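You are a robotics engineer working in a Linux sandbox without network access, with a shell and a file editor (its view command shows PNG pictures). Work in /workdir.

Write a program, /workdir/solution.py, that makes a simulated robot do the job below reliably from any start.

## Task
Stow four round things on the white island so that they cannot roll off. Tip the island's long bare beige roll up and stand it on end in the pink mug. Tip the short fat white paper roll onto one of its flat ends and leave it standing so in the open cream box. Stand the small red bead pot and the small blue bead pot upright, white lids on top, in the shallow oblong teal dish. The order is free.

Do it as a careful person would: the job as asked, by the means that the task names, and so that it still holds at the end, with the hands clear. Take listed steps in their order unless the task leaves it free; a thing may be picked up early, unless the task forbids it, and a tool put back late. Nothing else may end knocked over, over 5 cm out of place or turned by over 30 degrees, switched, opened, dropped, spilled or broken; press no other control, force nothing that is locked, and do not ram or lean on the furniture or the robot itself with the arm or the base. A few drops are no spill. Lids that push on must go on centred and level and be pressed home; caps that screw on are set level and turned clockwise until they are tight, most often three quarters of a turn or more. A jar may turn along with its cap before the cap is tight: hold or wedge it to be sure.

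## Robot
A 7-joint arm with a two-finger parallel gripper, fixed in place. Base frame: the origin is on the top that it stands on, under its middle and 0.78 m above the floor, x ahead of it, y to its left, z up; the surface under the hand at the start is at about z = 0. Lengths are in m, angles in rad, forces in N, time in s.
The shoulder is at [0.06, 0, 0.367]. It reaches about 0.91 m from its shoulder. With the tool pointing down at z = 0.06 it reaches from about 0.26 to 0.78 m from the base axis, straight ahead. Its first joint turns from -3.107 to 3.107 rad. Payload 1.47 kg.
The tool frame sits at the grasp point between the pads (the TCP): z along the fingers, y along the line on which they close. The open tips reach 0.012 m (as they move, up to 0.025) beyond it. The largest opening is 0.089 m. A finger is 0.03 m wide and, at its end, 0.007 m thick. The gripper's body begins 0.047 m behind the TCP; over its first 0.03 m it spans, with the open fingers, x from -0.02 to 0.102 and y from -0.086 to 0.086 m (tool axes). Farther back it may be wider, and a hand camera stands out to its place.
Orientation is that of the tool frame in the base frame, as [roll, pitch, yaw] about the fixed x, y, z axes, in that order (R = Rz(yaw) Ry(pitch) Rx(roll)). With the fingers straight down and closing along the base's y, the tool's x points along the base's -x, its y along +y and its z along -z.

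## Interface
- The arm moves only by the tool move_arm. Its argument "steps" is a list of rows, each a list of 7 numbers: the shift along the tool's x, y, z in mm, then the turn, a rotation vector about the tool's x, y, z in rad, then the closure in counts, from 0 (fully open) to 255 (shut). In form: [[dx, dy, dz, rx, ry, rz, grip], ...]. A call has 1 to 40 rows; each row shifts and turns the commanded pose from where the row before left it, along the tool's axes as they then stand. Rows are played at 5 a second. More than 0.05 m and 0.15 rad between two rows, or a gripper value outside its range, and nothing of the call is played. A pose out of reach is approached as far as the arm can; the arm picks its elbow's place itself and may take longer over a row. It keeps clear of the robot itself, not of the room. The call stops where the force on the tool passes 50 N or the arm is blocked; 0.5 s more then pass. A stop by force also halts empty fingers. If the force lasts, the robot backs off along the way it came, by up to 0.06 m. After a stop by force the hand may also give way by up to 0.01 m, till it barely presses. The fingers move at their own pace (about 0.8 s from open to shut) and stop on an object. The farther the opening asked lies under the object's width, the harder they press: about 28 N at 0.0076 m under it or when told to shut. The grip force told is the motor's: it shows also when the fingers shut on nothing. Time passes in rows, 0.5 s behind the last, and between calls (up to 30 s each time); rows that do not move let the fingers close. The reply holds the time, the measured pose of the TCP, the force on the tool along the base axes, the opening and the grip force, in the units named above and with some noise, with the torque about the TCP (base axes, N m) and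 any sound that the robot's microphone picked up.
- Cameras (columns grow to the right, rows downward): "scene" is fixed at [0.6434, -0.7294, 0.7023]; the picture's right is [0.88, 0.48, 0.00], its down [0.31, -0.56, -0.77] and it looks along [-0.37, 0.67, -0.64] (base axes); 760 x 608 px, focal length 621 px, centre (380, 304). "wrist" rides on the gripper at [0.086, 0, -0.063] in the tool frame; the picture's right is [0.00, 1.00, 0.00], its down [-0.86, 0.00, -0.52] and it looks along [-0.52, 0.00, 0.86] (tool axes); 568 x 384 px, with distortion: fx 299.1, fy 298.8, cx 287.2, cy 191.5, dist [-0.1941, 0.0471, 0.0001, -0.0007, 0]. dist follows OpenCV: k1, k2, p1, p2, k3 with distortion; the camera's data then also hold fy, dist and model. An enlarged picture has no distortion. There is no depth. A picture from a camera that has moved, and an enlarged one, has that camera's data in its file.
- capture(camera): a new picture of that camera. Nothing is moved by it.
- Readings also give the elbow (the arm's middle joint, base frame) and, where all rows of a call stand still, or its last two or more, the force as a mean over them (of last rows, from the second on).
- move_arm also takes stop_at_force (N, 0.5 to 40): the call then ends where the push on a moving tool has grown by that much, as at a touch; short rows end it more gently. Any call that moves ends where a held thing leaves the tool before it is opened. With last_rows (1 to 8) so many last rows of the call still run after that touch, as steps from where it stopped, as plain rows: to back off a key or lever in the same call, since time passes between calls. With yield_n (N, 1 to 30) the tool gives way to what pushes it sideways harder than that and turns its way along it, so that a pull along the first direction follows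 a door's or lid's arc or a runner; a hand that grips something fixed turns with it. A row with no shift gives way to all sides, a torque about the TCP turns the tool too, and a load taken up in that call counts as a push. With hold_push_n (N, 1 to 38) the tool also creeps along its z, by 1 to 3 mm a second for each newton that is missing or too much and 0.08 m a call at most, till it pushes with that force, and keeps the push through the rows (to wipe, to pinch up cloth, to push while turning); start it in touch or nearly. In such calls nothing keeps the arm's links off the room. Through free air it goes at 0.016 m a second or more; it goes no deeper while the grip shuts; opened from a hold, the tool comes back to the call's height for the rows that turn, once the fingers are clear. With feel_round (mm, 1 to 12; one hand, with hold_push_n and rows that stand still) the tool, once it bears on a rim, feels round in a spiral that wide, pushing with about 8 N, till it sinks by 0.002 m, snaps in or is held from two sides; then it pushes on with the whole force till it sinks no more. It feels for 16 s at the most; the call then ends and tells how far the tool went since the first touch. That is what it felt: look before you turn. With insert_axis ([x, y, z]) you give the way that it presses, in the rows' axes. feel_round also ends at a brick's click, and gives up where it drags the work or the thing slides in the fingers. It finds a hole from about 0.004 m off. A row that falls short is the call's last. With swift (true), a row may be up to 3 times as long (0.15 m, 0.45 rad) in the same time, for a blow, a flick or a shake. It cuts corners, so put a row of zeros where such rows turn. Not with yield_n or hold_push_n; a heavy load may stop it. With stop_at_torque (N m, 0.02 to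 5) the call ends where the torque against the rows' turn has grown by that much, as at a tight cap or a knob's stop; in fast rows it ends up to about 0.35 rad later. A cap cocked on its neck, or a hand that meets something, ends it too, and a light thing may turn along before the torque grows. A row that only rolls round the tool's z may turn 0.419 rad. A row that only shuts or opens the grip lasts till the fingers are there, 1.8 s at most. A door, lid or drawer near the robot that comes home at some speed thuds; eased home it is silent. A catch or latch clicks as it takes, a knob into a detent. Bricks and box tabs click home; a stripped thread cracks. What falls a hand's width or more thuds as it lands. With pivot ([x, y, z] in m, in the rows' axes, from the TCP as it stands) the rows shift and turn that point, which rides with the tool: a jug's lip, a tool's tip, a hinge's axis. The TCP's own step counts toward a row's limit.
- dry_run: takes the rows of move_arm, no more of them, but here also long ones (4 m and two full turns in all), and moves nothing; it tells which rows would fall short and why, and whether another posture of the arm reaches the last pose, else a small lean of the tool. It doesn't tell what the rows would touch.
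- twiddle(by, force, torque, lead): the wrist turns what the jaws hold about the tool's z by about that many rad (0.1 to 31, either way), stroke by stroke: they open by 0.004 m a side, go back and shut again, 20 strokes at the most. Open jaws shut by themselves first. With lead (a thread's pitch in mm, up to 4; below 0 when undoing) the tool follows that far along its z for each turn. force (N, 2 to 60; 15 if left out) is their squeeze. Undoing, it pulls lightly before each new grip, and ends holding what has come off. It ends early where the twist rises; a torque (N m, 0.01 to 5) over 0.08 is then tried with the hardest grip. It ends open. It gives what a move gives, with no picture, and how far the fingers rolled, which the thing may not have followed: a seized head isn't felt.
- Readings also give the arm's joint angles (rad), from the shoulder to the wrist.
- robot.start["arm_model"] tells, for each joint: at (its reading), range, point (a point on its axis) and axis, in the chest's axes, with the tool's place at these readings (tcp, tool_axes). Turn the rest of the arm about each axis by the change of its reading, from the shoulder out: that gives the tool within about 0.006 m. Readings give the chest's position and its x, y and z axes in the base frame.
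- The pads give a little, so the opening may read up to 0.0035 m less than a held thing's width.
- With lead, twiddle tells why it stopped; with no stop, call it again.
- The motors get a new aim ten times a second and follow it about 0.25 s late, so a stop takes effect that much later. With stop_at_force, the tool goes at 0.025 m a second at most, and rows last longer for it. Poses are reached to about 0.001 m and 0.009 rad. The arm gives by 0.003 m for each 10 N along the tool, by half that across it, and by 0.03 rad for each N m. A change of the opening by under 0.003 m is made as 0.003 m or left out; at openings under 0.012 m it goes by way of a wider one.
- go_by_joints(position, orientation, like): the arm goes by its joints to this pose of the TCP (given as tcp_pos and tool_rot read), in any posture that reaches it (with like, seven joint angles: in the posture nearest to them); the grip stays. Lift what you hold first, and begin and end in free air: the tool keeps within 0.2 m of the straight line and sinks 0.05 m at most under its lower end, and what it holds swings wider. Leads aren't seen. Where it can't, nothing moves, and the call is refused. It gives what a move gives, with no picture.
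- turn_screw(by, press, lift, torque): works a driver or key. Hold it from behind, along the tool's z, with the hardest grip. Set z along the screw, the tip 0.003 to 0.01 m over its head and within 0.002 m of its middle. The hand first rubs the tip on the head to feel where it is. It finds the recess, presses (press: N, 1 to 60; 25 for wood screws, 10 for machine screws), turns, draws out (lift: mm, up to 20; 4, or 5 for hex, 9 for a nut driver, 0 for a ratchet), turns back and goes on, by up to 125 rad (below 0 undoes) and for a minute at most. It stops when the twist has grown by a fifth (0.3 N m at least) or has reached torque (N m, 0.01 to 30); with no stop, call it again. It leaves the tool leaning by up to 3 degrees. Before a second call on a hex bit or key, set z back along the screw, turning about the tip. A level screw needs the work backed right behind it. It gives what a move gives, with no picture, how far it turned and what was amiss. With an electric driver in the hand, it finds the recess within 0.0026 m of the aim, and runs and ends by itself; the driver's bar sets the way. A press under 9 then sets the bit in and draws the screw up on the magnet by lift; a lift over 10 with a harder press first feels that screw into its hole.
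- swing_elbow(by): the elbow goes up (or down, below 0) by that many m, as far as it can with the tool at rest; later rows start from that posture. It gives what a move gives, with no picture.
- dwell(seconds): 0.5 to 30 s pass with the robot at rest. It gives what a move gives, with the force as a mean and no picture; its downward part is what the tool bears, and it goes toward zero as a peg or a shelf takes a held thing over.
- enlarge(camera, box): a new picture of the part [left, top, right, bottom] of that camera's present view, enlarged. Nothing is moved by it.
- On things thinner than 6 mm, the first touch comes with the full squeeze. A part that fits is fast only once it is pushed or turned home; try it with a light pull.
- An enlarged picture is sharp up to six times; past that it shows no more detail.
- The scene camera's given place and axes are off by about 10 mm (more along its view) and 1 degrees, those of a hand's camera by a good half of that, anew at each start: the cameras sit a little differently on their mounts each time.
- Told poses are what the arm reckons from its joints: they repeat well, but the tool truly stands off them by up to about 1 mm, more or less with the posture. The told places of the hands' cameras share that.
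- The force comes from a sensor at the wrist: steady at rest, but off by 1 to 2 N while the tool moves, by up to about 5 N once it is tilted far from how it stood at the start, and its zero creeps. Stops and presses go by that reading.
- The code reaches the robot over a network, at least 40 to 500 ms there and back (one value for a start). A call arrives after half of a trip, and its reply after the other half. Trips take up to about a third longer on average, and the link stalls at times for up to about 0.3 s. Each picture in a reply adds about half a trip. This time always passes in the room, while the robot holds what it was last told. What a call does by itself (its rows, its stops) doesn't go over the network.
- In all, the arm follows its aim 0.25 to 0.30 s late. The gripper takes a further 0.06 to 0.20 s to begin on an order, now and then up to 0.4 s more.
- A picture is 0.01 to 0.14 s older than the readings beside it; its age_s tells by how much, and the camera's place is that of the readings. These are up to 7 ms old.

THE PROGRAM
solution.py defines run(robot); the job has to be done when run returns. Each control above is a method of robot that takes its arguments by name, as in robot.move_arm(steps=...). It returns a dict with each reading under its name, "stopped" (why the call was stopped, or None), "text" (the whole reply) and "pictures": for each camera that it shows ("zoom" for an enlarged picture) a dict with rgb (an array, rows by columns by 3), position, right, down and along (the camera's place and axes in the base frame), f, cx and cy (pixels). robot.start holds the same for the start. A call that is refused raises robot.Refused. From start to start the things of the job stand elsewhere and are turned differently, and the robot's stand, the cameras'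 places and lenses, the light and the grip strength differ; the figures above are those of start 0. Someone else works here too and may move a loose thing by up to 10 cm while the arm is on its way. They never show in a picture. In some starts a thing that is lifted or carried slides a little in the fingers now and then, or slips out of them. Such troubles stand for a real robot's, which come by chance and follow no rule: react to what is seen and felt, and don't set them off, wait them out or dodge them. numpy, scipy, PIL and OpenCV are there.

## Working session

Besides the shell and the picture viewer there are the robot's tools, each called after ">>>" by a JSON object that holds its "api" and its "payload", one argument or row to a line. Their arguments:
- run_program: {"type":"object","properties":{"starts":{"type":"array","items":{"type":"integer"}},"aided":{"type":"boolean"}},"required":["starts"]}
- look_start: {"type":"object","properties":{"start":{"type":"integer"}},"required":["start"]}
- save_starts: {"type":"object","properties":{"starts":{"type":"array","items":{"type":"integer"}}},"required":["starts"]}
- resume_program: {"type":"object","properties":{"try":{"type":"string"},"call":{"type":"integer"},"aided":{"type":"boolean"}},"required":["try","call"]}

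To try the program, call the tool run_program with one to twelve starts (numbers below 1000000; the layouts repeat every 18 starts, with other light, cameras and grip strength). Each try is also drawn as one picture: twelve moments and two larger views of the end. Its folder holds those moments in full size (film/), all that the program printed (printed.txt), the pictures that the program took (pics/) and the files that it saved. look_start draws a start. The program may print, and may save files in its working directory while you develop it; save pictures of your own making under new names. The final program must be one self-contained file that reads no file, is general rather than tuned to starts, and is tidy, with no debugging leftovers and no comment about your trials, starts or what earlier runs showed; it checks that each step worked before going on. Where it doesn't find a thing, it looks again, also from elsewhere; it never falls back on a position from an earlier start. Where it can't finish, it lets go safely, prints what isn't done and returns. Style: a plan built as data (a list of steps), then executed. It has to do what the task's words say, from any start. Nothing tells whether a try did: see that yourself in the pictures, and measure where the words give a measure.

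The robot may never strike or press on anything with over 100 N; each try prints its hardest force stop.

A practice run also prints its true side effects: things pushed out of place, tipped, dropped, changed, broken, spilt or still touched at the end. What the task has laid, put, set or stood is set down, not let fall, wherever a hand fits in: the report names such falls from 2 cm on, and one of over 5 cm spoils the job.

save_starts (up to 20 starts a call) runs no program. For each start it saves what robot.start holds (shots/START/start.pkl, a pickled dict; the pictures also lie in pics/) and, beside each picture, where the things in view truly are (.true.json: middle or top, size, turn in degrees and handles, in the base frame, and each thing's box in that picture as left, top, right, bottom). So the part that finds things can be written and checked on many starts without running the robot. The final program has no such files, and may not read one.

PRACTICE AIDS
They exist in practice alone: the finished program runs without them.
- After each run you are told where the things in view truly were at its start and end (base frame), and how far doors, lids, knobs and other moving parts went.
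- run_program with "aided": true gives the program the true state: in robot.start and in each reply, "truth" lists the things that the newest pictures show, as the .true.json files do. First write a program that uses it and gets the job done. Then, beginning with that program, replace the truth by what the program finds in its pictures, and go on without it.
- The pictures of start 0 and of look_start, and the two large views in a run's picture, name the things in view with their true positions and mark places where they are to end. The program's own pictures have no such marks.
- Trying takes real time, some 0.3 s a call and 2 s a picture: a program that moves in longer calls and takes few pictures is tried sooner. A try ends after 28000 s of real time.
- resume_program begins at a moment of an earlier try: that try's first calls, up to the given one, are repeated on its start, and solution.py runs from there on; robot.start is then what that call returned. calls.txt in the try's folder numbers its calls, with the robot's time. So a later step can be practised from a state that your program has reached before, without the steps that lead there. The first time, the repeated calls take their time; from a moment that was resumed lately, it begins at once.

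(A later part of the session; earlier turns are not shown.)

View /workdir/pics/sheet0.png

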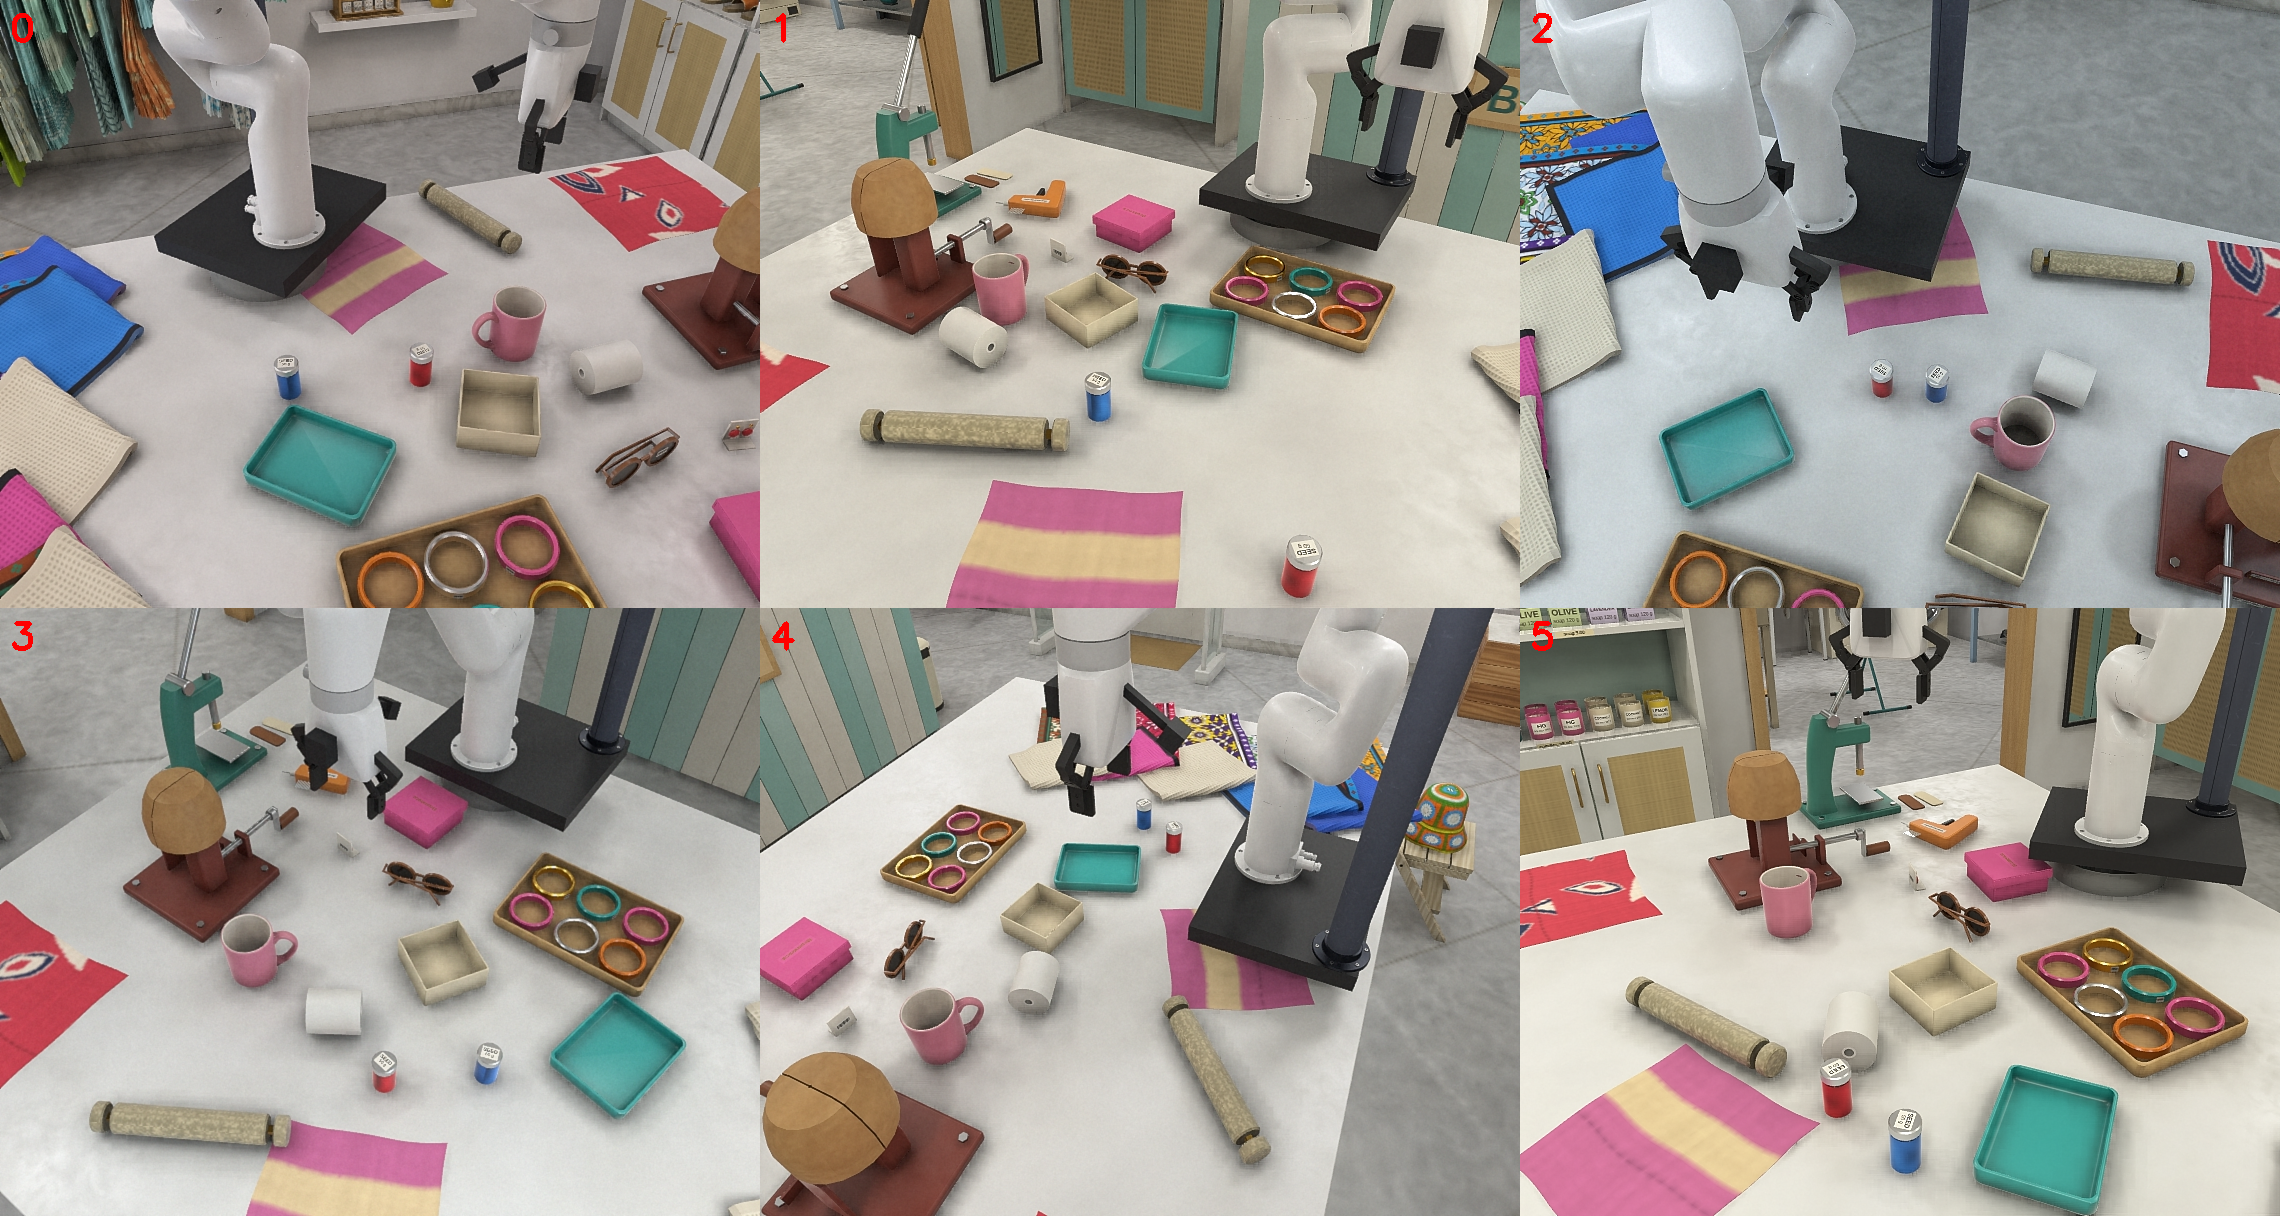

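View /workdir/pics/sheet1.png

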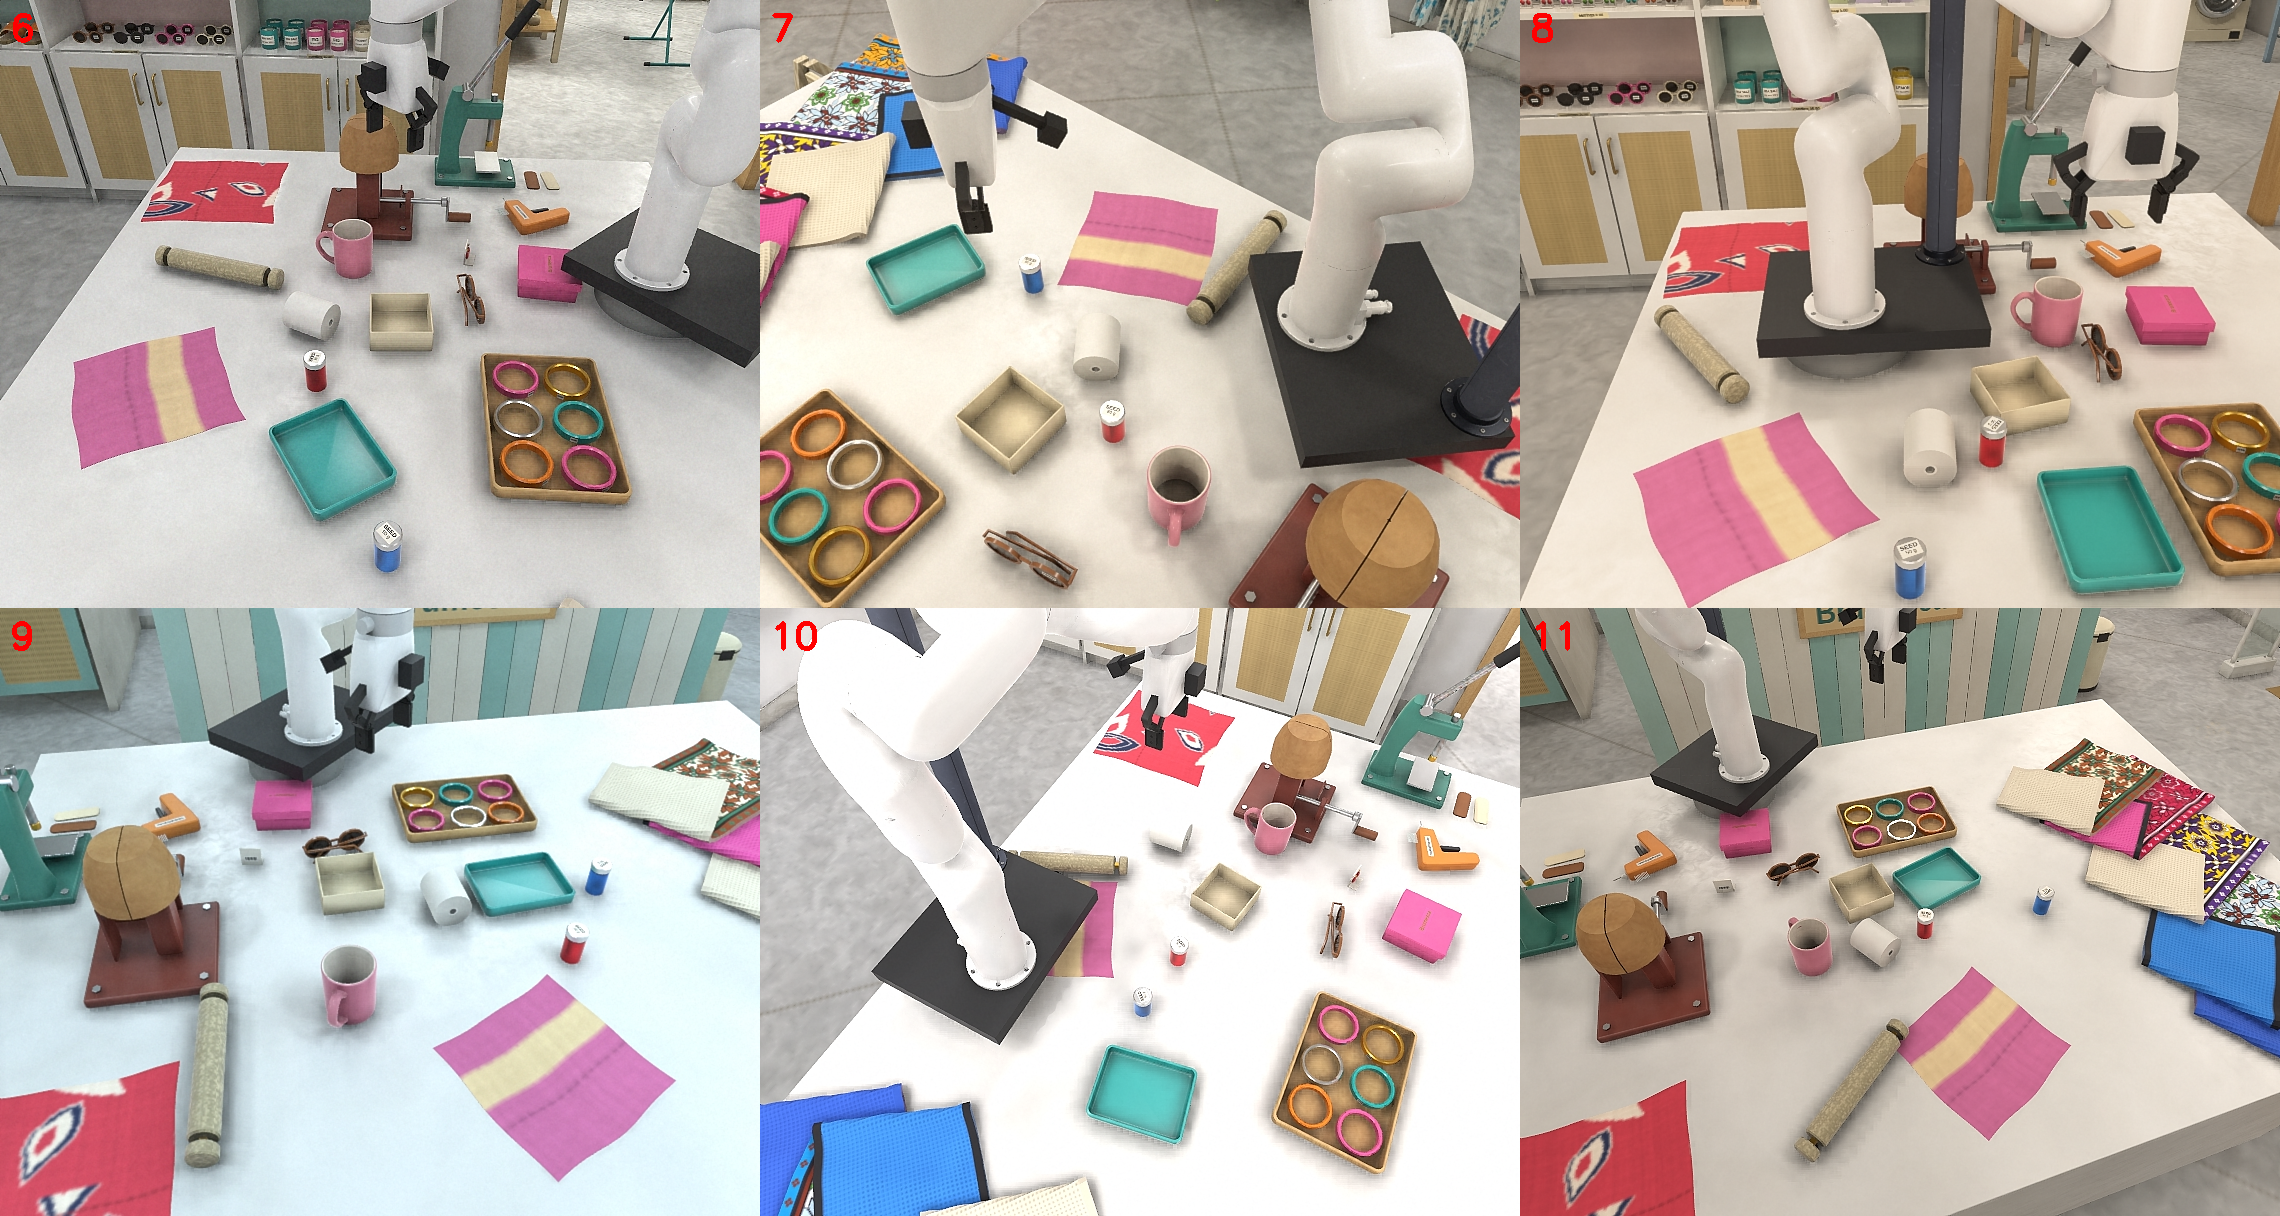

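View /workdir/pics/sheet2.png

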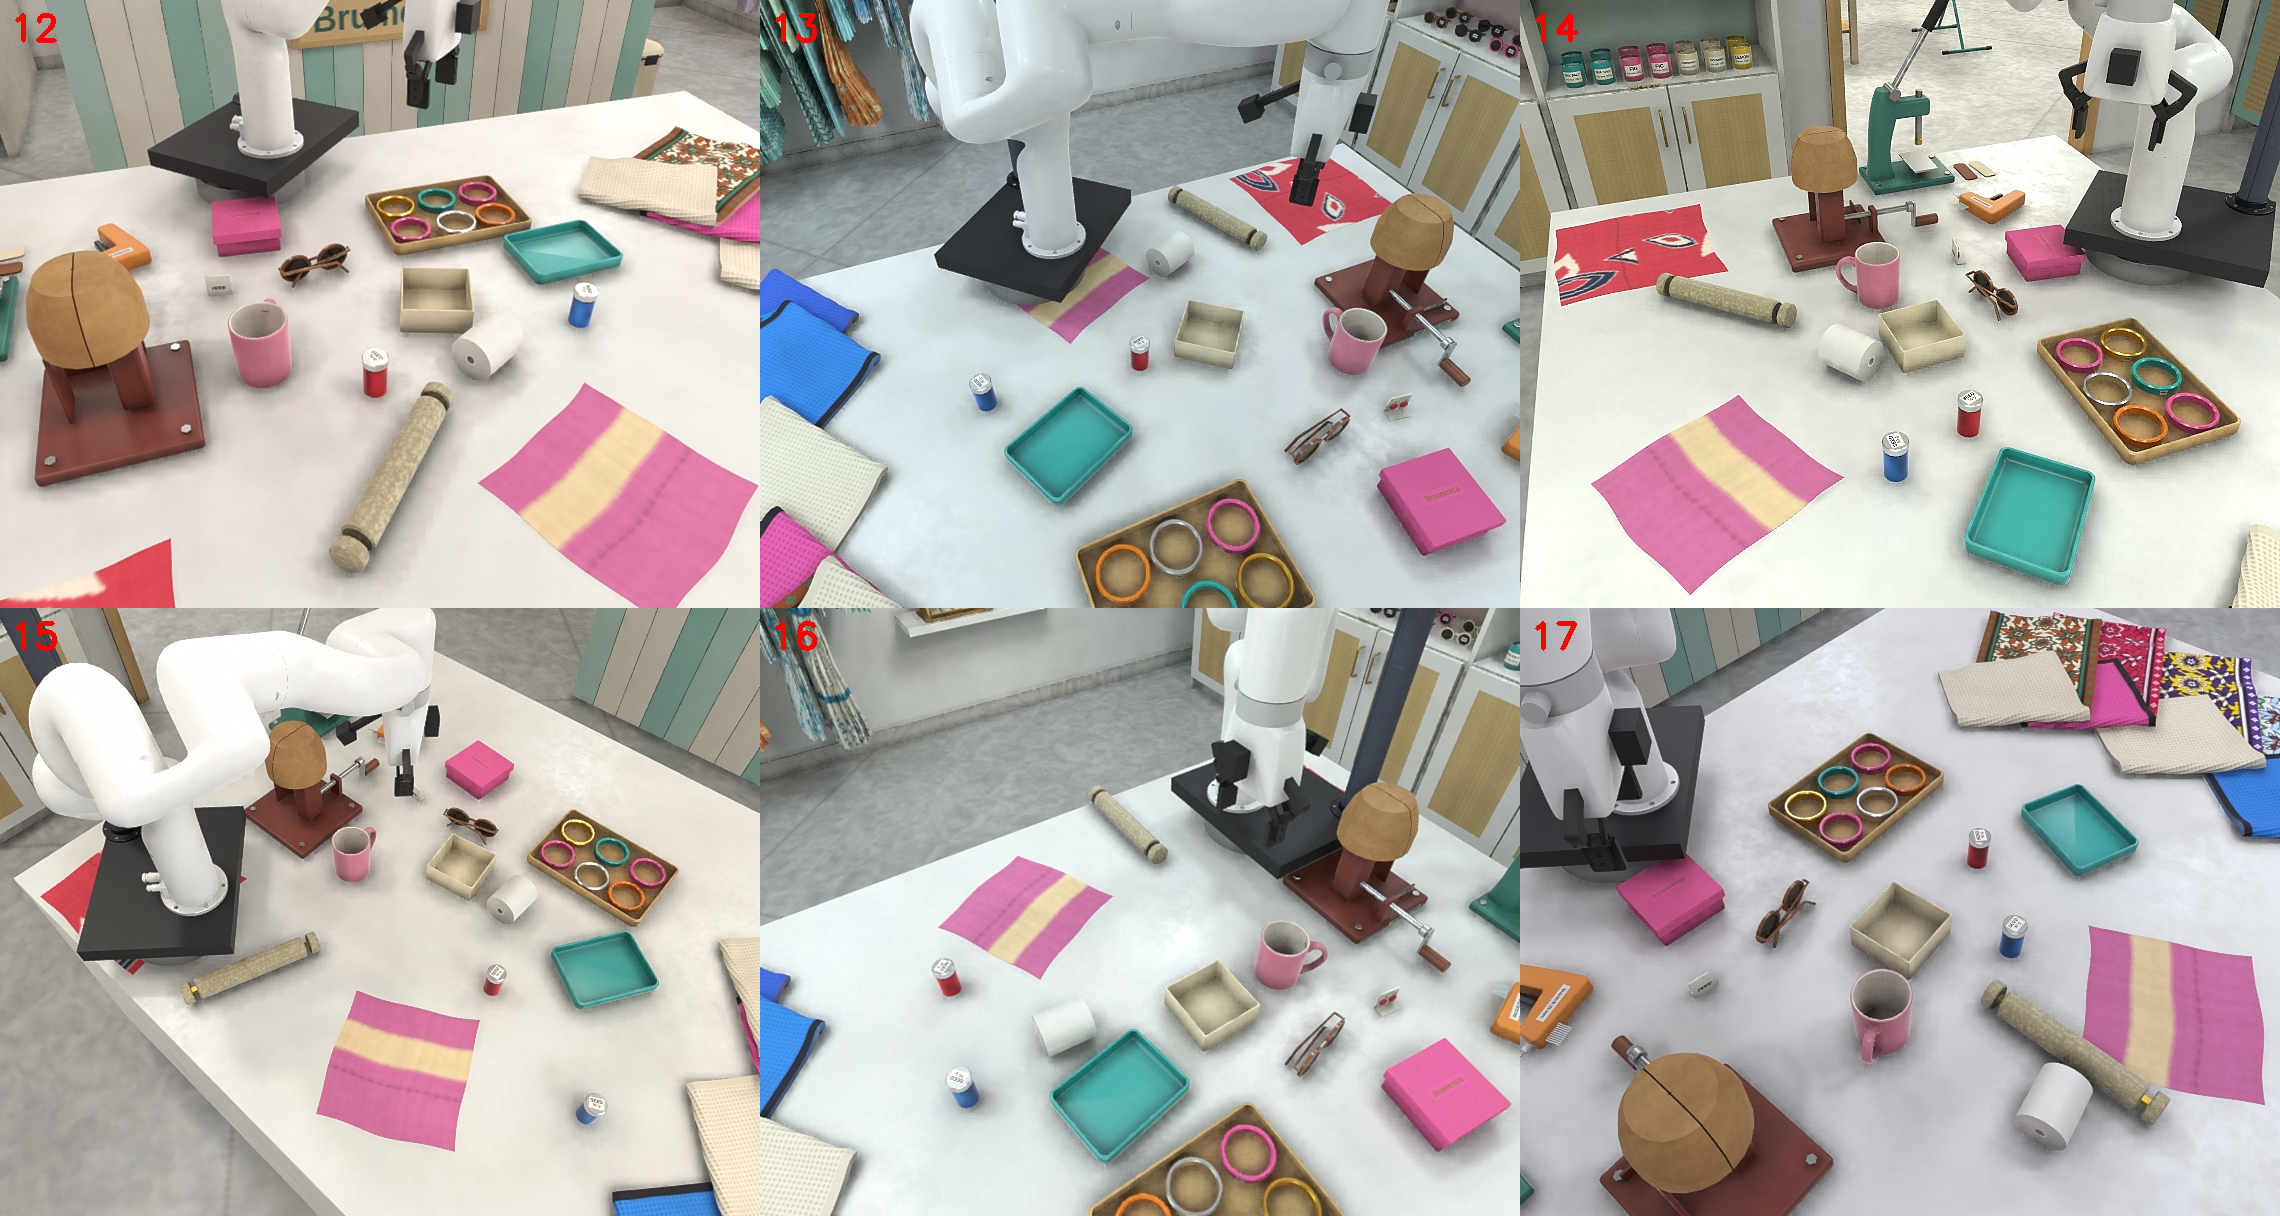

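```bash
cd /workdir && cat > solution.py <<'E'
import numpy as np, pickle, time, os, sys
from scipy.spatial.transform import Rotation as Ro
def run(robot):
    print(os.getcwd(), sys.version, os.listdir('.'), os.cpu_count())
    print([m for m in dir(robot) if not m.startswith('_')])
    s=robot.start
    print(s.get('truth'))
    out=[]
    t=time.time()
    r=robot.move_arm(steps=[[0,0,0,0,0,0,0]])
    print(time.time()-t, r['text'], list(r['pictures']), list(r))
    for box in ([130,370,200,440],):
        pass
    cam=s['pictures']['scene']
    def proj(p):
        d=np.array(p)-cam['position']; z=d@cam['along']
        return cam['cx']+cam['f']*(d@cam['right'])/z, cam['cy']+cam['f']*(d@cam['down'])/z, z
    for th in s['truth']:
        if th['name'] in('bracelet roll','mug','till roll','small gift box','sealed bead pot','sorting dish') and 'box' in th:
            b=th['box']
            t=time.time()
            r=robot.enlarge(camera='scene',box=[max(0,b[0]-12),max(0,b[1]-12),min(760,b[2]+12),min(608,b[3]+12)])
            p=r['pictures']['zoom']
            print(th['name'],b,time.time()-t,{k:(v if k!='rgb' else v.shape) for k,v in p.items()}, r['text'])
    r=robot.enlarge(camera='wrist',box=[0,0,568,384]); p=r['pictures']['zoom']
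    print({k:(v if k!='rgb' else v.shape) for k,v in p.items()})
    r=robot.capture(camera='wrist'); print(r['text'], list(r))
    r=robot.dry_run(steps=[[0,0,50,0,0,0,0],[-900,0,0,0,0,0,0]]); print(r)
    r=robot.swing_elbow(by=0.1); print(r['text'])
    r=robot.move_arm(steps=[[0,-40,0,0,0,0,0]]*5); print(r['text'])
    r=robot.move_arm(steps=[[0,40,0,0,0,0,0]]*5); print(r['text'])
    r=robot.go_by_joints(position=[0.45,0,0.3],orientation=[3.1415,0,3.1415],like=[0,0,0,1.2,0,1.2,0]); print(r['text'])
    r=robot.move_arm(steps=[[0,-40,0,0,0,0,0]]*5); print(r['text'])
    r=robot.move_arm(steps=[[0,40,0,0,0,0,0]]*5); print(r['text'])
    for g in (50,100,150,200,255,0):
        r=robot.move_arm(steps=[[0,0,0,0,0,0,g]]); print(g,r['clock'],r['finger_gap'],r['grasp_force'])
E
```

```text
(no output)
```

>>> {"api": "run_program", "payload": {
  "starts": [12],
  "aided": true
}}

```text
start 12: the program ran to its end; ended at 21 s after 16 calls; force stops 0; side effects: none; picture: runs/002_start12/film.png
truly, at the start (base frame, m): bracelet roll middle [0.588, -0.524, 0.021], turned 91.0 degrees; mug middle [0.332, -0.427, 0.048], turned 111.0 degrees; till roll middle [0.614, -0.284, 0.033], turned -106.0 degrees; small gift box middle [0.501, -0.208, 0.023], turned 115.0 degrees; sealed bead pot middle [0.496, -0.406, 0.032], turned -22.0 degrees; sorting dish middle [0.64, 0.029, 0.013], turned -133.0 degrees; sealed bead pot middle [0.712, -0.132, 0.032], turned -66.0 degrees; bangle middle [0.377, -0.033, 0.013], turned 169.0 degrees; bangle middle [0.443, 0.026, 0.013], turned -153.0 degrees; sunglasses middle [0.291, -0.218, 0.024], turned -123.0 degrees; bangle middle [0.318, 0.026, 0.013], turned 110.0 degrees; bangle tray middle [0.41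, 0.057, 0.013], turned -135.0 degrees; bangle middle [0.497, 0.085, 0.013], turned 173.0 degrees; bangle middle [0.376, 0.088, 0.013], turned 117.0 degrees; bangle middle [0.438, 0.149, 0.013], turned 162.0 degrees; small gift box lid middle [0.113, -0.17, 0.039], turned -141.0 degrees
truly, at the end (base frame, m): bracelet roll middle [0.588, -0.524, 0.021], turned 91.0 degrees; mug middle [0.332, -0.427, 0.048], turned 111.0 degrees; till roll middle [0.614, -0.284, 0.033], turned -106.0 degrees; small gift box middle [0.501, -0.208, 0.023], turned 115.0 degrees; sealed bead pot middle [0.496, -0.406, 0.032], turned -22.0 degrees; sorting dish middle [0.64, 0.029, 0.013], turned -133.0 degrees; sealed bead pot middle [0.712, -0.132, 0.032], turned -66.0 degrees; bangle middle [0.443, 0.026, 0.013], turned -153.0 degrees; bangle middle [0.377, -0.033, 0.013], turned 169.0 degrees; bangle tray middle [0.41, 0.057, 0.013], turned -135.0 degrees; bangle middle [0.497, 0.085, 0.013], turned 173.0 degrees; bangle middle [0.376, 0.088, 0.013], turned 117.0 degrees; bangle middle [0.318, 0.026, 0.013], turned 110.0 degrees; bangle middle [0.438, 0.149, 0.013], turned 162.0 degrees; sunglasses middle [0.291, -0.218, 0.024], turned -123.0 degrees
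truly, parts that move: hat stretcher block slides from -22 (shut) to 0 (open) mm: 0 at the start, 0 to 0 on the way, 0 at the end

contact_force: [0.0, 0.0, -0.3]
moment: [-0.01, 0.01, 0.01]
finger_gap: 0.0888
grasp_force: 0.1
joint angles: [-1.065, -0.274, 0.689, 2.262, 0.194, 1.101, 2.656]
elbow: [0.07, 0.051, 0.6599]
chest position: [-0.0, -0.0, 0.3669]
chest axes: [[1.0, 0.0, 0.0], [0.0, 1.0, 0.0], [0.0, 0.0, 1.0]]
clock: 5.3
tcp_pos: [0.4454, -0.3284, 0.3268]
tool_rot: [-3.141, 0.0, -3.139]
contact_force: [-0.2, 0.0, -0.2]
moment: [-0.01, -0.02, 0.0]
finger_gap: 0.0888
grasp_force: 0.1
joint angles: [-1.192, 0.14, 0.515, 1.894, -0.077, 1.126, 2.491]
elbow: [0.116, -0.07, 0.6509]
joints allow a turn about the tool's z of: [0.524, -6.109]
chest position: [-0.0, -0.0, 0.3669]
chest axes: [[1.0, 0.0, 0.0], [0.0, 1.0, 0.0], [0.0, 0.0, 1.0]]
clock: 7.7
tcp_pos: [0.4447, -0.1292, 0.3266]
tool_rot: [-3.141, 0.0, -3.139]
contact_force: [0.0, 0.1, 0.1]
moment: [-0.02, 0.01, 0.02]
finger_gap: 0.0888
grasp_force: 0.1
joint angles: [-1.045, -0.271, 0.67, 2.262, 0.187, 1.1, 2.662]
elbow: [0.0688, 0.0498, 0.6601]
joints allow a turn about the tool's z of: [1.047, -5.76]
chest position: [-0.0, -0.0, 0.3669]
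chest axes: [[1.0, 0.0, 0.0], [0.0, 1.0, 0.0], [0.0, 0.0, 1.0]]
clock: 10.5
tcp_pos: [0.4502, -0.0002, 0.3002]
tool_rot: [3.14, 0.004, -3.141]
contact_force: [-0.3, 0.0, 0.1]
moment: [0.0, -0.03, 0.01]
finger_gap: 0.0888
grasp_force: 0.1
joint angles: [-1.712, -1.395, 1.124, 2.253, 1.147, 1.791, 2.231]
elbow: [0.147, 0.275, 0.4411]
chest position: [-0.0, -0.0, 0.3669]
chest axes: [[1.0, 0.0, 0.0], [0.0, 1.0, 0.0], [0.0, 0.0, 1.0]]
clock: 12.2
tcp_pos: [0.4496, -0.2, 0.2998]
tool_rot: [3.136, 0.002, -3.14]
contact_force: [0.0, 0.2, -0.2]
moment: [-0.04, 0.01, 0.0]
finger_gap: 0.0888
grasp_force: 0.0
joint angles: [-2.244, -1.201, 1.253, 2.103, 1.094, 1.642, 1.857]
elbow: [0.2661, 0.1778, 0.4881]
joints allow a turn about the tool's z of: [1.222, -5.585]
chest position: [-0.0, -0.0, 0.3669]
chest axes: [[1.0, -0.0001, 0.0], [0.0001, 1.0, 0.0], [0.0, 0.0, 1.0]]
clock: 13.8
tcp_pos: [0.4497, 0.0005, 0.2998]
tool_rot: [-3.138, 0.003, 3.14]
contact_force: [-0.2, 0.0, 0.0]
moment: [0.0, -0.03, 0.01]
finger_gap: 0.0888
grasp_force: 0.1
joint angles: [-1.705, -1.398, 1.124, 2.257, 1.147, 1.789, 2.234]
elbow: [0.145, 0.2761, 0.4399]
joints allow a turn about the tool's z of: [0.873, -5.934]
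chest position: [-0.0, -0.0, 0.3669]
chest axes: [[1.0, 0.0, 0.0], [0.0, 1.0, 0.0], [0.0, 0.0, 1.0]]
50 15.0 0.072 0.1
100 16.0 0.054 0.1
150 17.2 0.0368 0.0
200 18.5 0.0188 0.0
255 19.7 0.0 22.7
0 21.3 0.0888 0.1
```

```bash
cd /workdir && ls -R runs/002_start12 | head -80; head -c 7000 runs/002_start12/printed.txt | cut -c1-900; cat runs/002_start12/calls.txt
```

```text
runs/002_start12:
calls.txt
film
film.png
pics
printed.txt
solution.py

runs/002_start12/film:
00_0s.png
01_0s.png
02_5s.png
03_5s.png
04_11s.png
05_11s.png
06_16s.png
07_16s.png
08_21s.png
09_21s.png
10_21s.png
11_21s.png

runs/002_start12/pics:
000_scene.json
000_scene.png
000_wrist.json
000_wrist.png
002_zoom.json
002_zoom.png
003_wrist.json
003_wrist.png
/workdir/runs/002_start12 3.13.15 (main, Aug  5 2026, 12:25:43) [GCC 15.3.0] ['.link', 'solution.py', 'printed.txt', 'pics'] 2
['Refused', 'start']
[{'name': 'bracelet roll', 'centre': [0.588, -0.524, 0.021], 'size': [0.27, 0.042, 0.042], 'yaw': 91.0, 'tilt': 0, 'foot_top_z': [0.0, 0.042]}, {'name': 'mug', 'centre': [0.332, -0.427, 0.048], 'size': [0.116, 0.078, 0.095], 'yaw': 111.0, 'tilt': 0, 'foot_top_z': [0.0, 0.095], 'handles': [[0.313, -0.377, 0.056]]}, {'name': 'till roll', 'centre': [0.614, -0.284, 0.033], 'size': [0.08, 0.066, 0.066], 'yaw': -106.0, 'tilt': 0, 'foot_top_z': [0.0, 0.066]}, {'name': 'small gift box', 'centre': [0.501, -0.208, 0.023], 'size': [0.11, 0.11, 0.045], 'yaw': 115.0, 'tilt': 0, 'foot_top_z': [0.0, 0.045]}, {'name': 'sealed bead pot', 'centre': [0.496, -0.406, 0.032], 'size': [0.036, 0.036, 0.064], 'yaw': -22.0, 'tilt': 0, 'foot_top_z': [0.0, 0.064]}, {'name': 'sorting dish', 'centre': [0.64, 0.029, 0.013], 'size': [0.17, 0.13, 0.025], 'yaw': -133.0, 'tilt': 0, 'foot_top_z': [0.0, 0.025]}, {'name': 's
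0.8021240234375 clock: 0.8
tcp_pos: [0.445, -0.1285, 0.3263]
tool_rot: [-3.141, 0.0, -3.139]
contact_force: [0.0, 0.0, -0.1]
mean force: [0.02, 0.02, 0.03]
moment: [0.0, -0.01, 0.0]
finger_gap: 0.0888
grasp_force: 0.1
joint angles: [-1.854, -0.901, 1.187, 2.199, 0.822, 1.443, 2.143]
elbow: [0.1678, 0.1949, 0.5641]
joints allow a turn about the tool's z of: [1.047, -5.76]
chest position: [-0.0, -0.0, 0.3669]
chest axes: [[1.0, 0.0, 0.0], [0.0, 1.0, 0.0], [0.0, 0.0, 1.0]] [] ['stopped', 'text', 'clock', 'tcp_pos', 'tool_rot', 'contact_force', 'mean force', 'moment', 'finger_gap', 'grasp_force', 'joint angles', 'elbow', "joints allow a turn about the tool's z of", 'chest position', 'chest axes', 'truth', 'pictures']
{'position': array([ 0.3591, -0.129 ,  0.3892]), 'right': array([-2.e-04,  1.e+00,  3.e-04]), 'down': array([ 0.8556, -0.    ,  0.5175]), 'along': array([ 5.175e-01,  4.000e-04, -8.556e-01]), 'f': 237.8, 'cx': 286.1, 'cy': 191.0, 'age_s': 0.037, 'rgb': (383, 568, 3)}
taken ['stopped', 'text', 'taken', 'truth', 'pictures']
{'stopped': None, 'text': 'would fall short: row 2 (row 2: joint 1 at its end (1 is at the shoulder); short by 0.592 m and 0.0 rad; no clear posture reaches the last pose from here)', 'would fall short': 'row 2 (row 2: joint 1 at its end (1 is at the shoulder); short by 0.592 m and 0.0 rad; no clear posture reaches the last pose from here)', 'truth': [{'name': 'bracelet roll', 'centre': [0.588, -0.524, 0.021], 'size': [0.27, 0.042, 0.042], 'yaw': 91.0, 'tilt': 0, 'foot_top_z': [0.0, 0.042]}, {'name': 'mug', 'centre': [0.332, -0.427, 0.048], 'size': [0.116, 0.078, 0.095], 'yaw': 111.0, 'tilt': 0, 'foot_top_z': [0.0, 0.095], 'handles': [[0.313, -0.377, 0.056]]}, {'name': 'till roll', 'centre': [0.614, -0.284, 0.033], 'size': [0.08, 0.066, 0.066],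 'yaw': -106.0, 'tilt': 0, 'foot_top_z': [0.0, 0.066]}, {'name': 'small gift box', 'centre': [0.501, -0.208, 0.023], 'size': [0.11, 0.11, 0.045], 
clock: 2.9
tcp_pos: [0.445, -0.1286, 0.3262]
tool_rot: [-3.141, 0.0, -3.139]
contact_force: [0.0, 0.0, -0.3]
moment: [-0.01, 0.01, 0.01]
finger_gap: 0.0888
grasp_force: 0.1
joint angles: [-1.065, -0.274, 0.689, 2.262, 0.194, 1.101, 2.656]
elbow: [0.07, 0.051, 0.6599]
chest position: [-0.0, -0.0, 0.3669]
chest axes: [[1.0, 0.0, 0.0], [0.0, 1.0, 0.0], [0.0, 0.0, 1.0]]
clock: 5.3
tcp_pos: [0.4454, -0.3284, 0.3268]
tool_rot: [-3.141, 0.0, -3.139]
contact_force: [-0.2, 0.0, -0.2]
moment: [-0.01, -0.02, 0.0]
finger_gap: 0.0888
grasp_force: 0.1
joint angles: [-1.192, 0.14, 0.515, 1.894, -0.077, 1.126, 2.491]
elbow: [0.116, -0.07, 0.6509]
joints allow a turn about the tool's z of: [0.524, -6.109]
chest position: [-0.0, -0.0, 0.3669]
chest axes: [[1.0, 0.0, 0.0], [0.0, 1.0, 0.0], [0.0, 0.0, 1.0]]
clock: 7.7
tcp_pos: [0.444
1 0.8 s move_arm
2 0.9 s enlarge
3 1.1 s capture
4 1.2 s dry_run
5 2.9 s swing_elbow
6 5.3 s move_arm
7 7.7 s move_arm
8 10.5 s go_by_joints
9 12.2 s move_arm
10 13.8 s move_arm
11 15.0 s move_arm
12 16.0 s move_arm
13 17.2 s move_arm
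14 18.5 s move_arm
15 19.7 s move_arm
16 21.3 s move_arm
```

```bash
mkdir -p /workdir/dev && cd /workdir && cat > dev/kin.py <<'E'
import numpy as np
from scipy.spatial.transform import Rotation as Ro
def skew(a): return np.array([[0,-a[2],a[1]],[a[2],0,-a[0]],[-a[1],a[0],0]])
class Arm:
    def __init__(s,start):
        m=start['arm_model']; c=np.array(start['chest position']); A=np.array(start['chest axes']).T
        s.at=np.array(m['at']); s.lo,s.hi=np.array(m['range']).T
        s.p=np.array(m['point'])@A.T+c; s.a=np.array(m['axis'])@A.T; s.a/=np.linalg.norm(s.a,axis=1)[:,None]
        s.tcp=A@m['tcp']+c; s.R=Ro.from_matrix(A@np.array(m['tool_axes']).T).as_matrix()
        s.K=np.array([skew(a) for a in s.a]); s.K2=s.K@s.K
    def links(s,q):
        q=np.atleast_2d(q); n=len(q); R=np.tile(np.eye(3),(n,1,1)); t=np.zeros((n,3)); Rs=[];ts=[]
        for i in range(7):
            d=(q[:,i]-s.at[i])[:,None,None]
            Ri=np.eye(3)+np.sin(d)*s.K[i]+(1-np.cos(d))*s.K2[i]
            t=t+np.einsum('nij,nj->ni',R,s.p[i]-Ri@s.p[i]); R=R@Ri; Rs.append(R); ts.append(t)
        return np.stack(Rs,1),np.stack(ts,1)
    def fk(s,q):
        R,t=s.links(q)
        p=np.einsum('nkij,kj->nki',R,s.p)+t; a=np.einsum('nkij,kj->nki',R,s.a)
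        return R[:,6]@s.tcp+t[:,6],R[:,6]@s.R,p,a
    def ik(s,P,Rt,q,it=60):
        q=np.atleast_2d(q).astype(float).copy()
        for _ in range(it):
            x,R,p,a=s.fk(q)
            e=np.hstack([P-x,0.3*Ro.from_matrix(Rt@R.transpose(0,2,1)).as_rotvec()])
            J=np.concatenate([np.cross(a,x[:,None]-p),0.3*a],2).transpose(0,2,1)
            dq=(J.transpose(0,2,1)@np.linalg.solve(J@J.transpose(0,2,1)+1e-4*np.eye(6),e[...,None]))[...,0]
            dq*=np.minimum(1,0.3/(np.abs(dq).max(1,keepdims=True)+1e-9))
            q=np.clip(q+dq,s.lo+0.05,s.hi-0.05)
        return q,np.linalg.norm(e,axis=1)
E
cat > solution.py <<'E'
import numpy as np, pickle, time, os, sys
sys.path.insert(0,'/workdir/dev')
from kin import *
def run(robot):
    s=robot.start; arm=Arm(s); out=[]
    cam=s['pictures']['scene']
    def proj(p):
        d=np.array(p)-cam['position']; z=d@cam['along']
        return cam['cx']+cam['f']*(d@cam['right'])/z, cam['cy']+cam['f']*(d@cam['down'])/z, z
    def zoom(p,h,tag,r=None):
        u,v,z=proj(p); h=h*cam['f']/z
        b=[int(max(0,u-h)),int(max(0,v-h*0.8)),int(min(760,u+h)),int(min(608,v+h*0.8))]
        z=robot.enlarge(camera='scene',box=b)['pictures']['zoom']; out.append((tag,z,r and {k:v for k,v in r.items() if k not in('truth','pictures')}))
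    for th in s['truth']:
        if th['name'] in('bracelet roll','mug','till roll','small gift box','sealed bead pot','sorting dish'):
            zoom(th['centre'],max(th['size'])*0.7+0.02,th['name'])
    q=np.array(s['joint angles'])
    def go(P,R,seed):
        qq,e=arm.ik(P,R,seed); 
        r=robot.go_by_joints(position=list(P),orientation=list(Ro.from_matrix(R).as_euler('xyz')),like=list(qq[0]))
        print(e,qq.round(3),r['joint angles'],r['clock'],r['tcp_pos'],arm.fk(r['joint angles'])[0].round(4),r['contact_force']); return r
    P=np.array([0.55,-0.33,0.16]); c=P+np.array([0,0,0.08])
    v=c-cam['position']; v/=np.linalg.norm(v); z=np.array([0,0,-1.])-v*(-v[2]); z/=np.linalg.norm(z)
    for k,(y,j7) in enumerate([(np.cross(z,v),1.5),(v,0),(-np.cross(z,v),-1.5)]):
        R=np.column_stack([np.cross(y,z),y,z])
        seeds=np.array([[-0.5,0.3,0,1.5,0,1.2,a] for a in(-2,0,2)])
        qq,e=arm.ik(P+[0,0,0.02],R,seeds); i=np.argmin(e+0.001*np.abs(qq-seeds).sum(1))
        r=go(P+[0,0,0.02],R,qq[i])
        zoom(P+[0,0,0.02]-0.10*z,0.2,'g%d'%k,r); zoom(P+[0,0,0.02]-0.04*z,0.11,'g%dz'%k,r)
        out.append(('scene%d'%k,robot.capture(camera='scene')['pictures']['scene'],r))
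        if k==0:
            for g in(66,135,255,0):
                r=robot.move_arm(steps=[[0,0,0,0,0,0,g]]); zoom(P+[0,0,0.02]-0.04*z,0.11,'grip%d'%g,r)
                out.append(('w%d'%g,robot.capture(camera='wrist')['pictures']['wrist'],r))
    pickle.dump(out,open('out.pkl','wb'))
E
```

```text
(no output)
```

>>> {"api": "run_program", "payload": {
  "starts": [12],
  "aided": true
}}

```text
start 12: the program ran to its end; ended at 23 s after 31 calls; force stops 0; side effects: none; picture: runs/003_start12/film.png
truly, at the start (base frame, m): bracelet roll middle [0.588, -0.524, 0.021], turned 91.0 degrees; mug middle [0.332, -0.427, 0.048], turned 111.0 degrees; till roll middle [0.614, -0.284, 0.033], turned -106.0 degrees; small gift box middle [0.501, -0.208, 0.023], turned 115.0 degrees; sealed bead pot middle [0.496, -0.406, 0.032], turned -22.0 degrees; sorting dish middle [0.64, 0.029, 0.013], turned -133.0 degrees; sealed bead pot middle [0.712, -0.132, 0.032], turned -66.0 degrees; bangle middle [0.377, -0.033, 0.013], turned 169.0 degrees; bangle middle [0.443, 0.026, 0.013], turned -153.0 degrees; sunglasses middle [0.291, -0.218, 0.024], turned -123.0 degrees; bangle middle [0.318, 0.026, 0.013], turned 110.0 degrees; bangle tray middle [0.41, 0.057, 0.013], turned -135.0 degrees; bangle middle [0.497, 0.085, 0.013], turned 173.0 degrees; bangle middle [0.376, 0.088, 0.013], turned 117.0 degrees; bangle middle [0.438, 0.149, 0.013], turned 162.0 degrees; small gift box lid middle [0.113, -0.17, 0.039], turned -141.0 degrees
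truly, at the end (base frame, m): bracelet roll middle [0.588, -0.524, 0.021], turned 91.0 degrees; mug middle [0.332, -0.427, 0.048], turned 111.0 degrees; till roll middle [0.614, -0.284, 0.033], turned -106.0 degrees; small gift box middle [0.501, -0.208, 0.023], turned 115.0 degrees; sealed bead pot middle [0.496, -0.406, 0.032], turned -22.0 degrees; sorting dish middle [0.64, 0.029, 0.013], turned -133.0 degrees; sealed bead pot middle [0.712, -0.132, 0.032], turned -66.0 degrees; sunglasses middle [0.291, -0.218, 0.024], turned -123.0 degrees; silk neckerchief middle [0.832, -0.416, 0.0], its own corners [[0.752, -0.26, 0.001], [0.678, -0.487, 0.001], [0.907, -0.564, 0.001], [0.981, -0.337, 0.001]], 100% lying open; bangle middle [0.377, -0.033, 0.013], turned 169.0 degrees; bangle middle [0.443, 0.026, 0.013], turned -153.0 degrees; earring holder middle [0.169, -0.324, 0.02], turned -145.0 degrees; bangle tray middle [0.41, 0.057, 0.013], turned -135.0 degrees; bangle middle [0.497, 0.085, 0.013], turned 173.0 degrees
[3.68307692e-16] [[-0.299  0.437 -0.285  2.079 -0.852  0.29  -1.688]] [-0.323, 0.435, -0.262, 2.079, -0.864, 0.288, -1.686] 6.3 [0.5499, -0.3306, 0.1798] [[ 0.5501 -0.33    0.1796]] [-0.1, 0.2, -0.2]
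[1.96843643e-16] [[-0.209  0.447 -0.378  2.09  -0.77   0.262  2.969]] [-0.169, 0.454, -0.417, 2.093, -0.719, 0.253, 2.932] 19.5 [0.5505, -0.3297, 0.1801] [[ 0.5507 -0.3295  0.18  ]] [0.0, 0.2, -0.3]
[4.25349859e-16] [[-0.406  0.429 -0.171  2.068 -0.935  0.323  1.506]] [-0.407, 0.429, -0.168, 2.066, -0.935, 0.33, 1.508] 22.5 [0.55, -0.3301, 0.1801] [[ 0.55   -0.3301  0.18  ]] [0.0, 0.3, -0.3]
```

```bash
cd /workdir && cat > dev/v1.py <<'E'
import pickle,cv2,numpy as np,sys
out=pickle.load(open('runs/003_start12/out.pkl','rb'))
for t,p,r in out: print(t,p['rgb'].shape,round(p['f'],1),p['cx'],p['cy'])
def sheet(ims,cols,w=560,h=448):
    ims=[cv2.resize(i,(w,h),interpolation=cv2.INTER_AREA) for i in ims]
    while len(ims)%cols: ims.append(np.zeros_like(ims[0]))
    return np.vstack([np.hstack(ims[i:i+cols]) for i in range(0,len(ims),cols)])[...,::-1]
cv2.imwrite('pics/a.png',sheet([p['rgb'] for t,p,r in out[:7]],3,500,400))
d={t:p['rgb'] for t,p,r in out}
cv2.imwrite('pics/b.png',sheet([d[k] for k in('g0','g1','g2','g0z','grip135','grip255')],3,600,480))
E
python3 dev/v1.py
```

```text
bracelet roll (608, 760, 3) 1505.0 347.3 -31.5
mug (608, 760, 3) 3628.2 1004.3 168.3
till roll (608, 760, 3) 4884.1 -365.4 66.5
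small gift box (608, 760, 3) 4189.2 57.2 382.4
sealed bead pot (608, 760, 3) 5461.7 441.3 -178.2
sorting dish (608, 760, 3) 3277.0 -480.5 593.3
sealed bead pot (608, 760, 3) 6156.9 -1416.4 359.3
g0 (608, 760, 3) 1638.5 232.9 603.1
g0z (608, 760, 3) 3005.6 125.9 643.5
scene0 (608, 760, 3) 668.3 380.0 304.0
grip66 (608, 760, 3) 3005.6 125.9 643.5
w66 (384, 568, 3) 299.1 287.2 191.5
grip135 (608, 760, 3) 3005.6 125.9 643.5
w135 (384, 568, 3) 299.1 287.2 191.5
grip255 (608, 760, 3) 3005.6 125.9 643.5
w255 (384, 568, 3) 299.1 287.2 191.5
grip0 (608, 760, 3) 3005.6 125.9 643.5
w0 (384, 568, 3) 299.1 287.2 191.5
g1 (608, 760, 3) 1638.5 232.9 603.1
g1z (608, 760, 3) 3005.6 125.9 643.5
scene1 (608, 760, 3) 668.3 380.0 304.0
g2 (608, 760, 3) 1638.5 232.9 603.1
g2z (608, 760, 3) 3005.6 125.9 643.5
scene2 (608, 760, 3) 668.3 380.0 304.0
```

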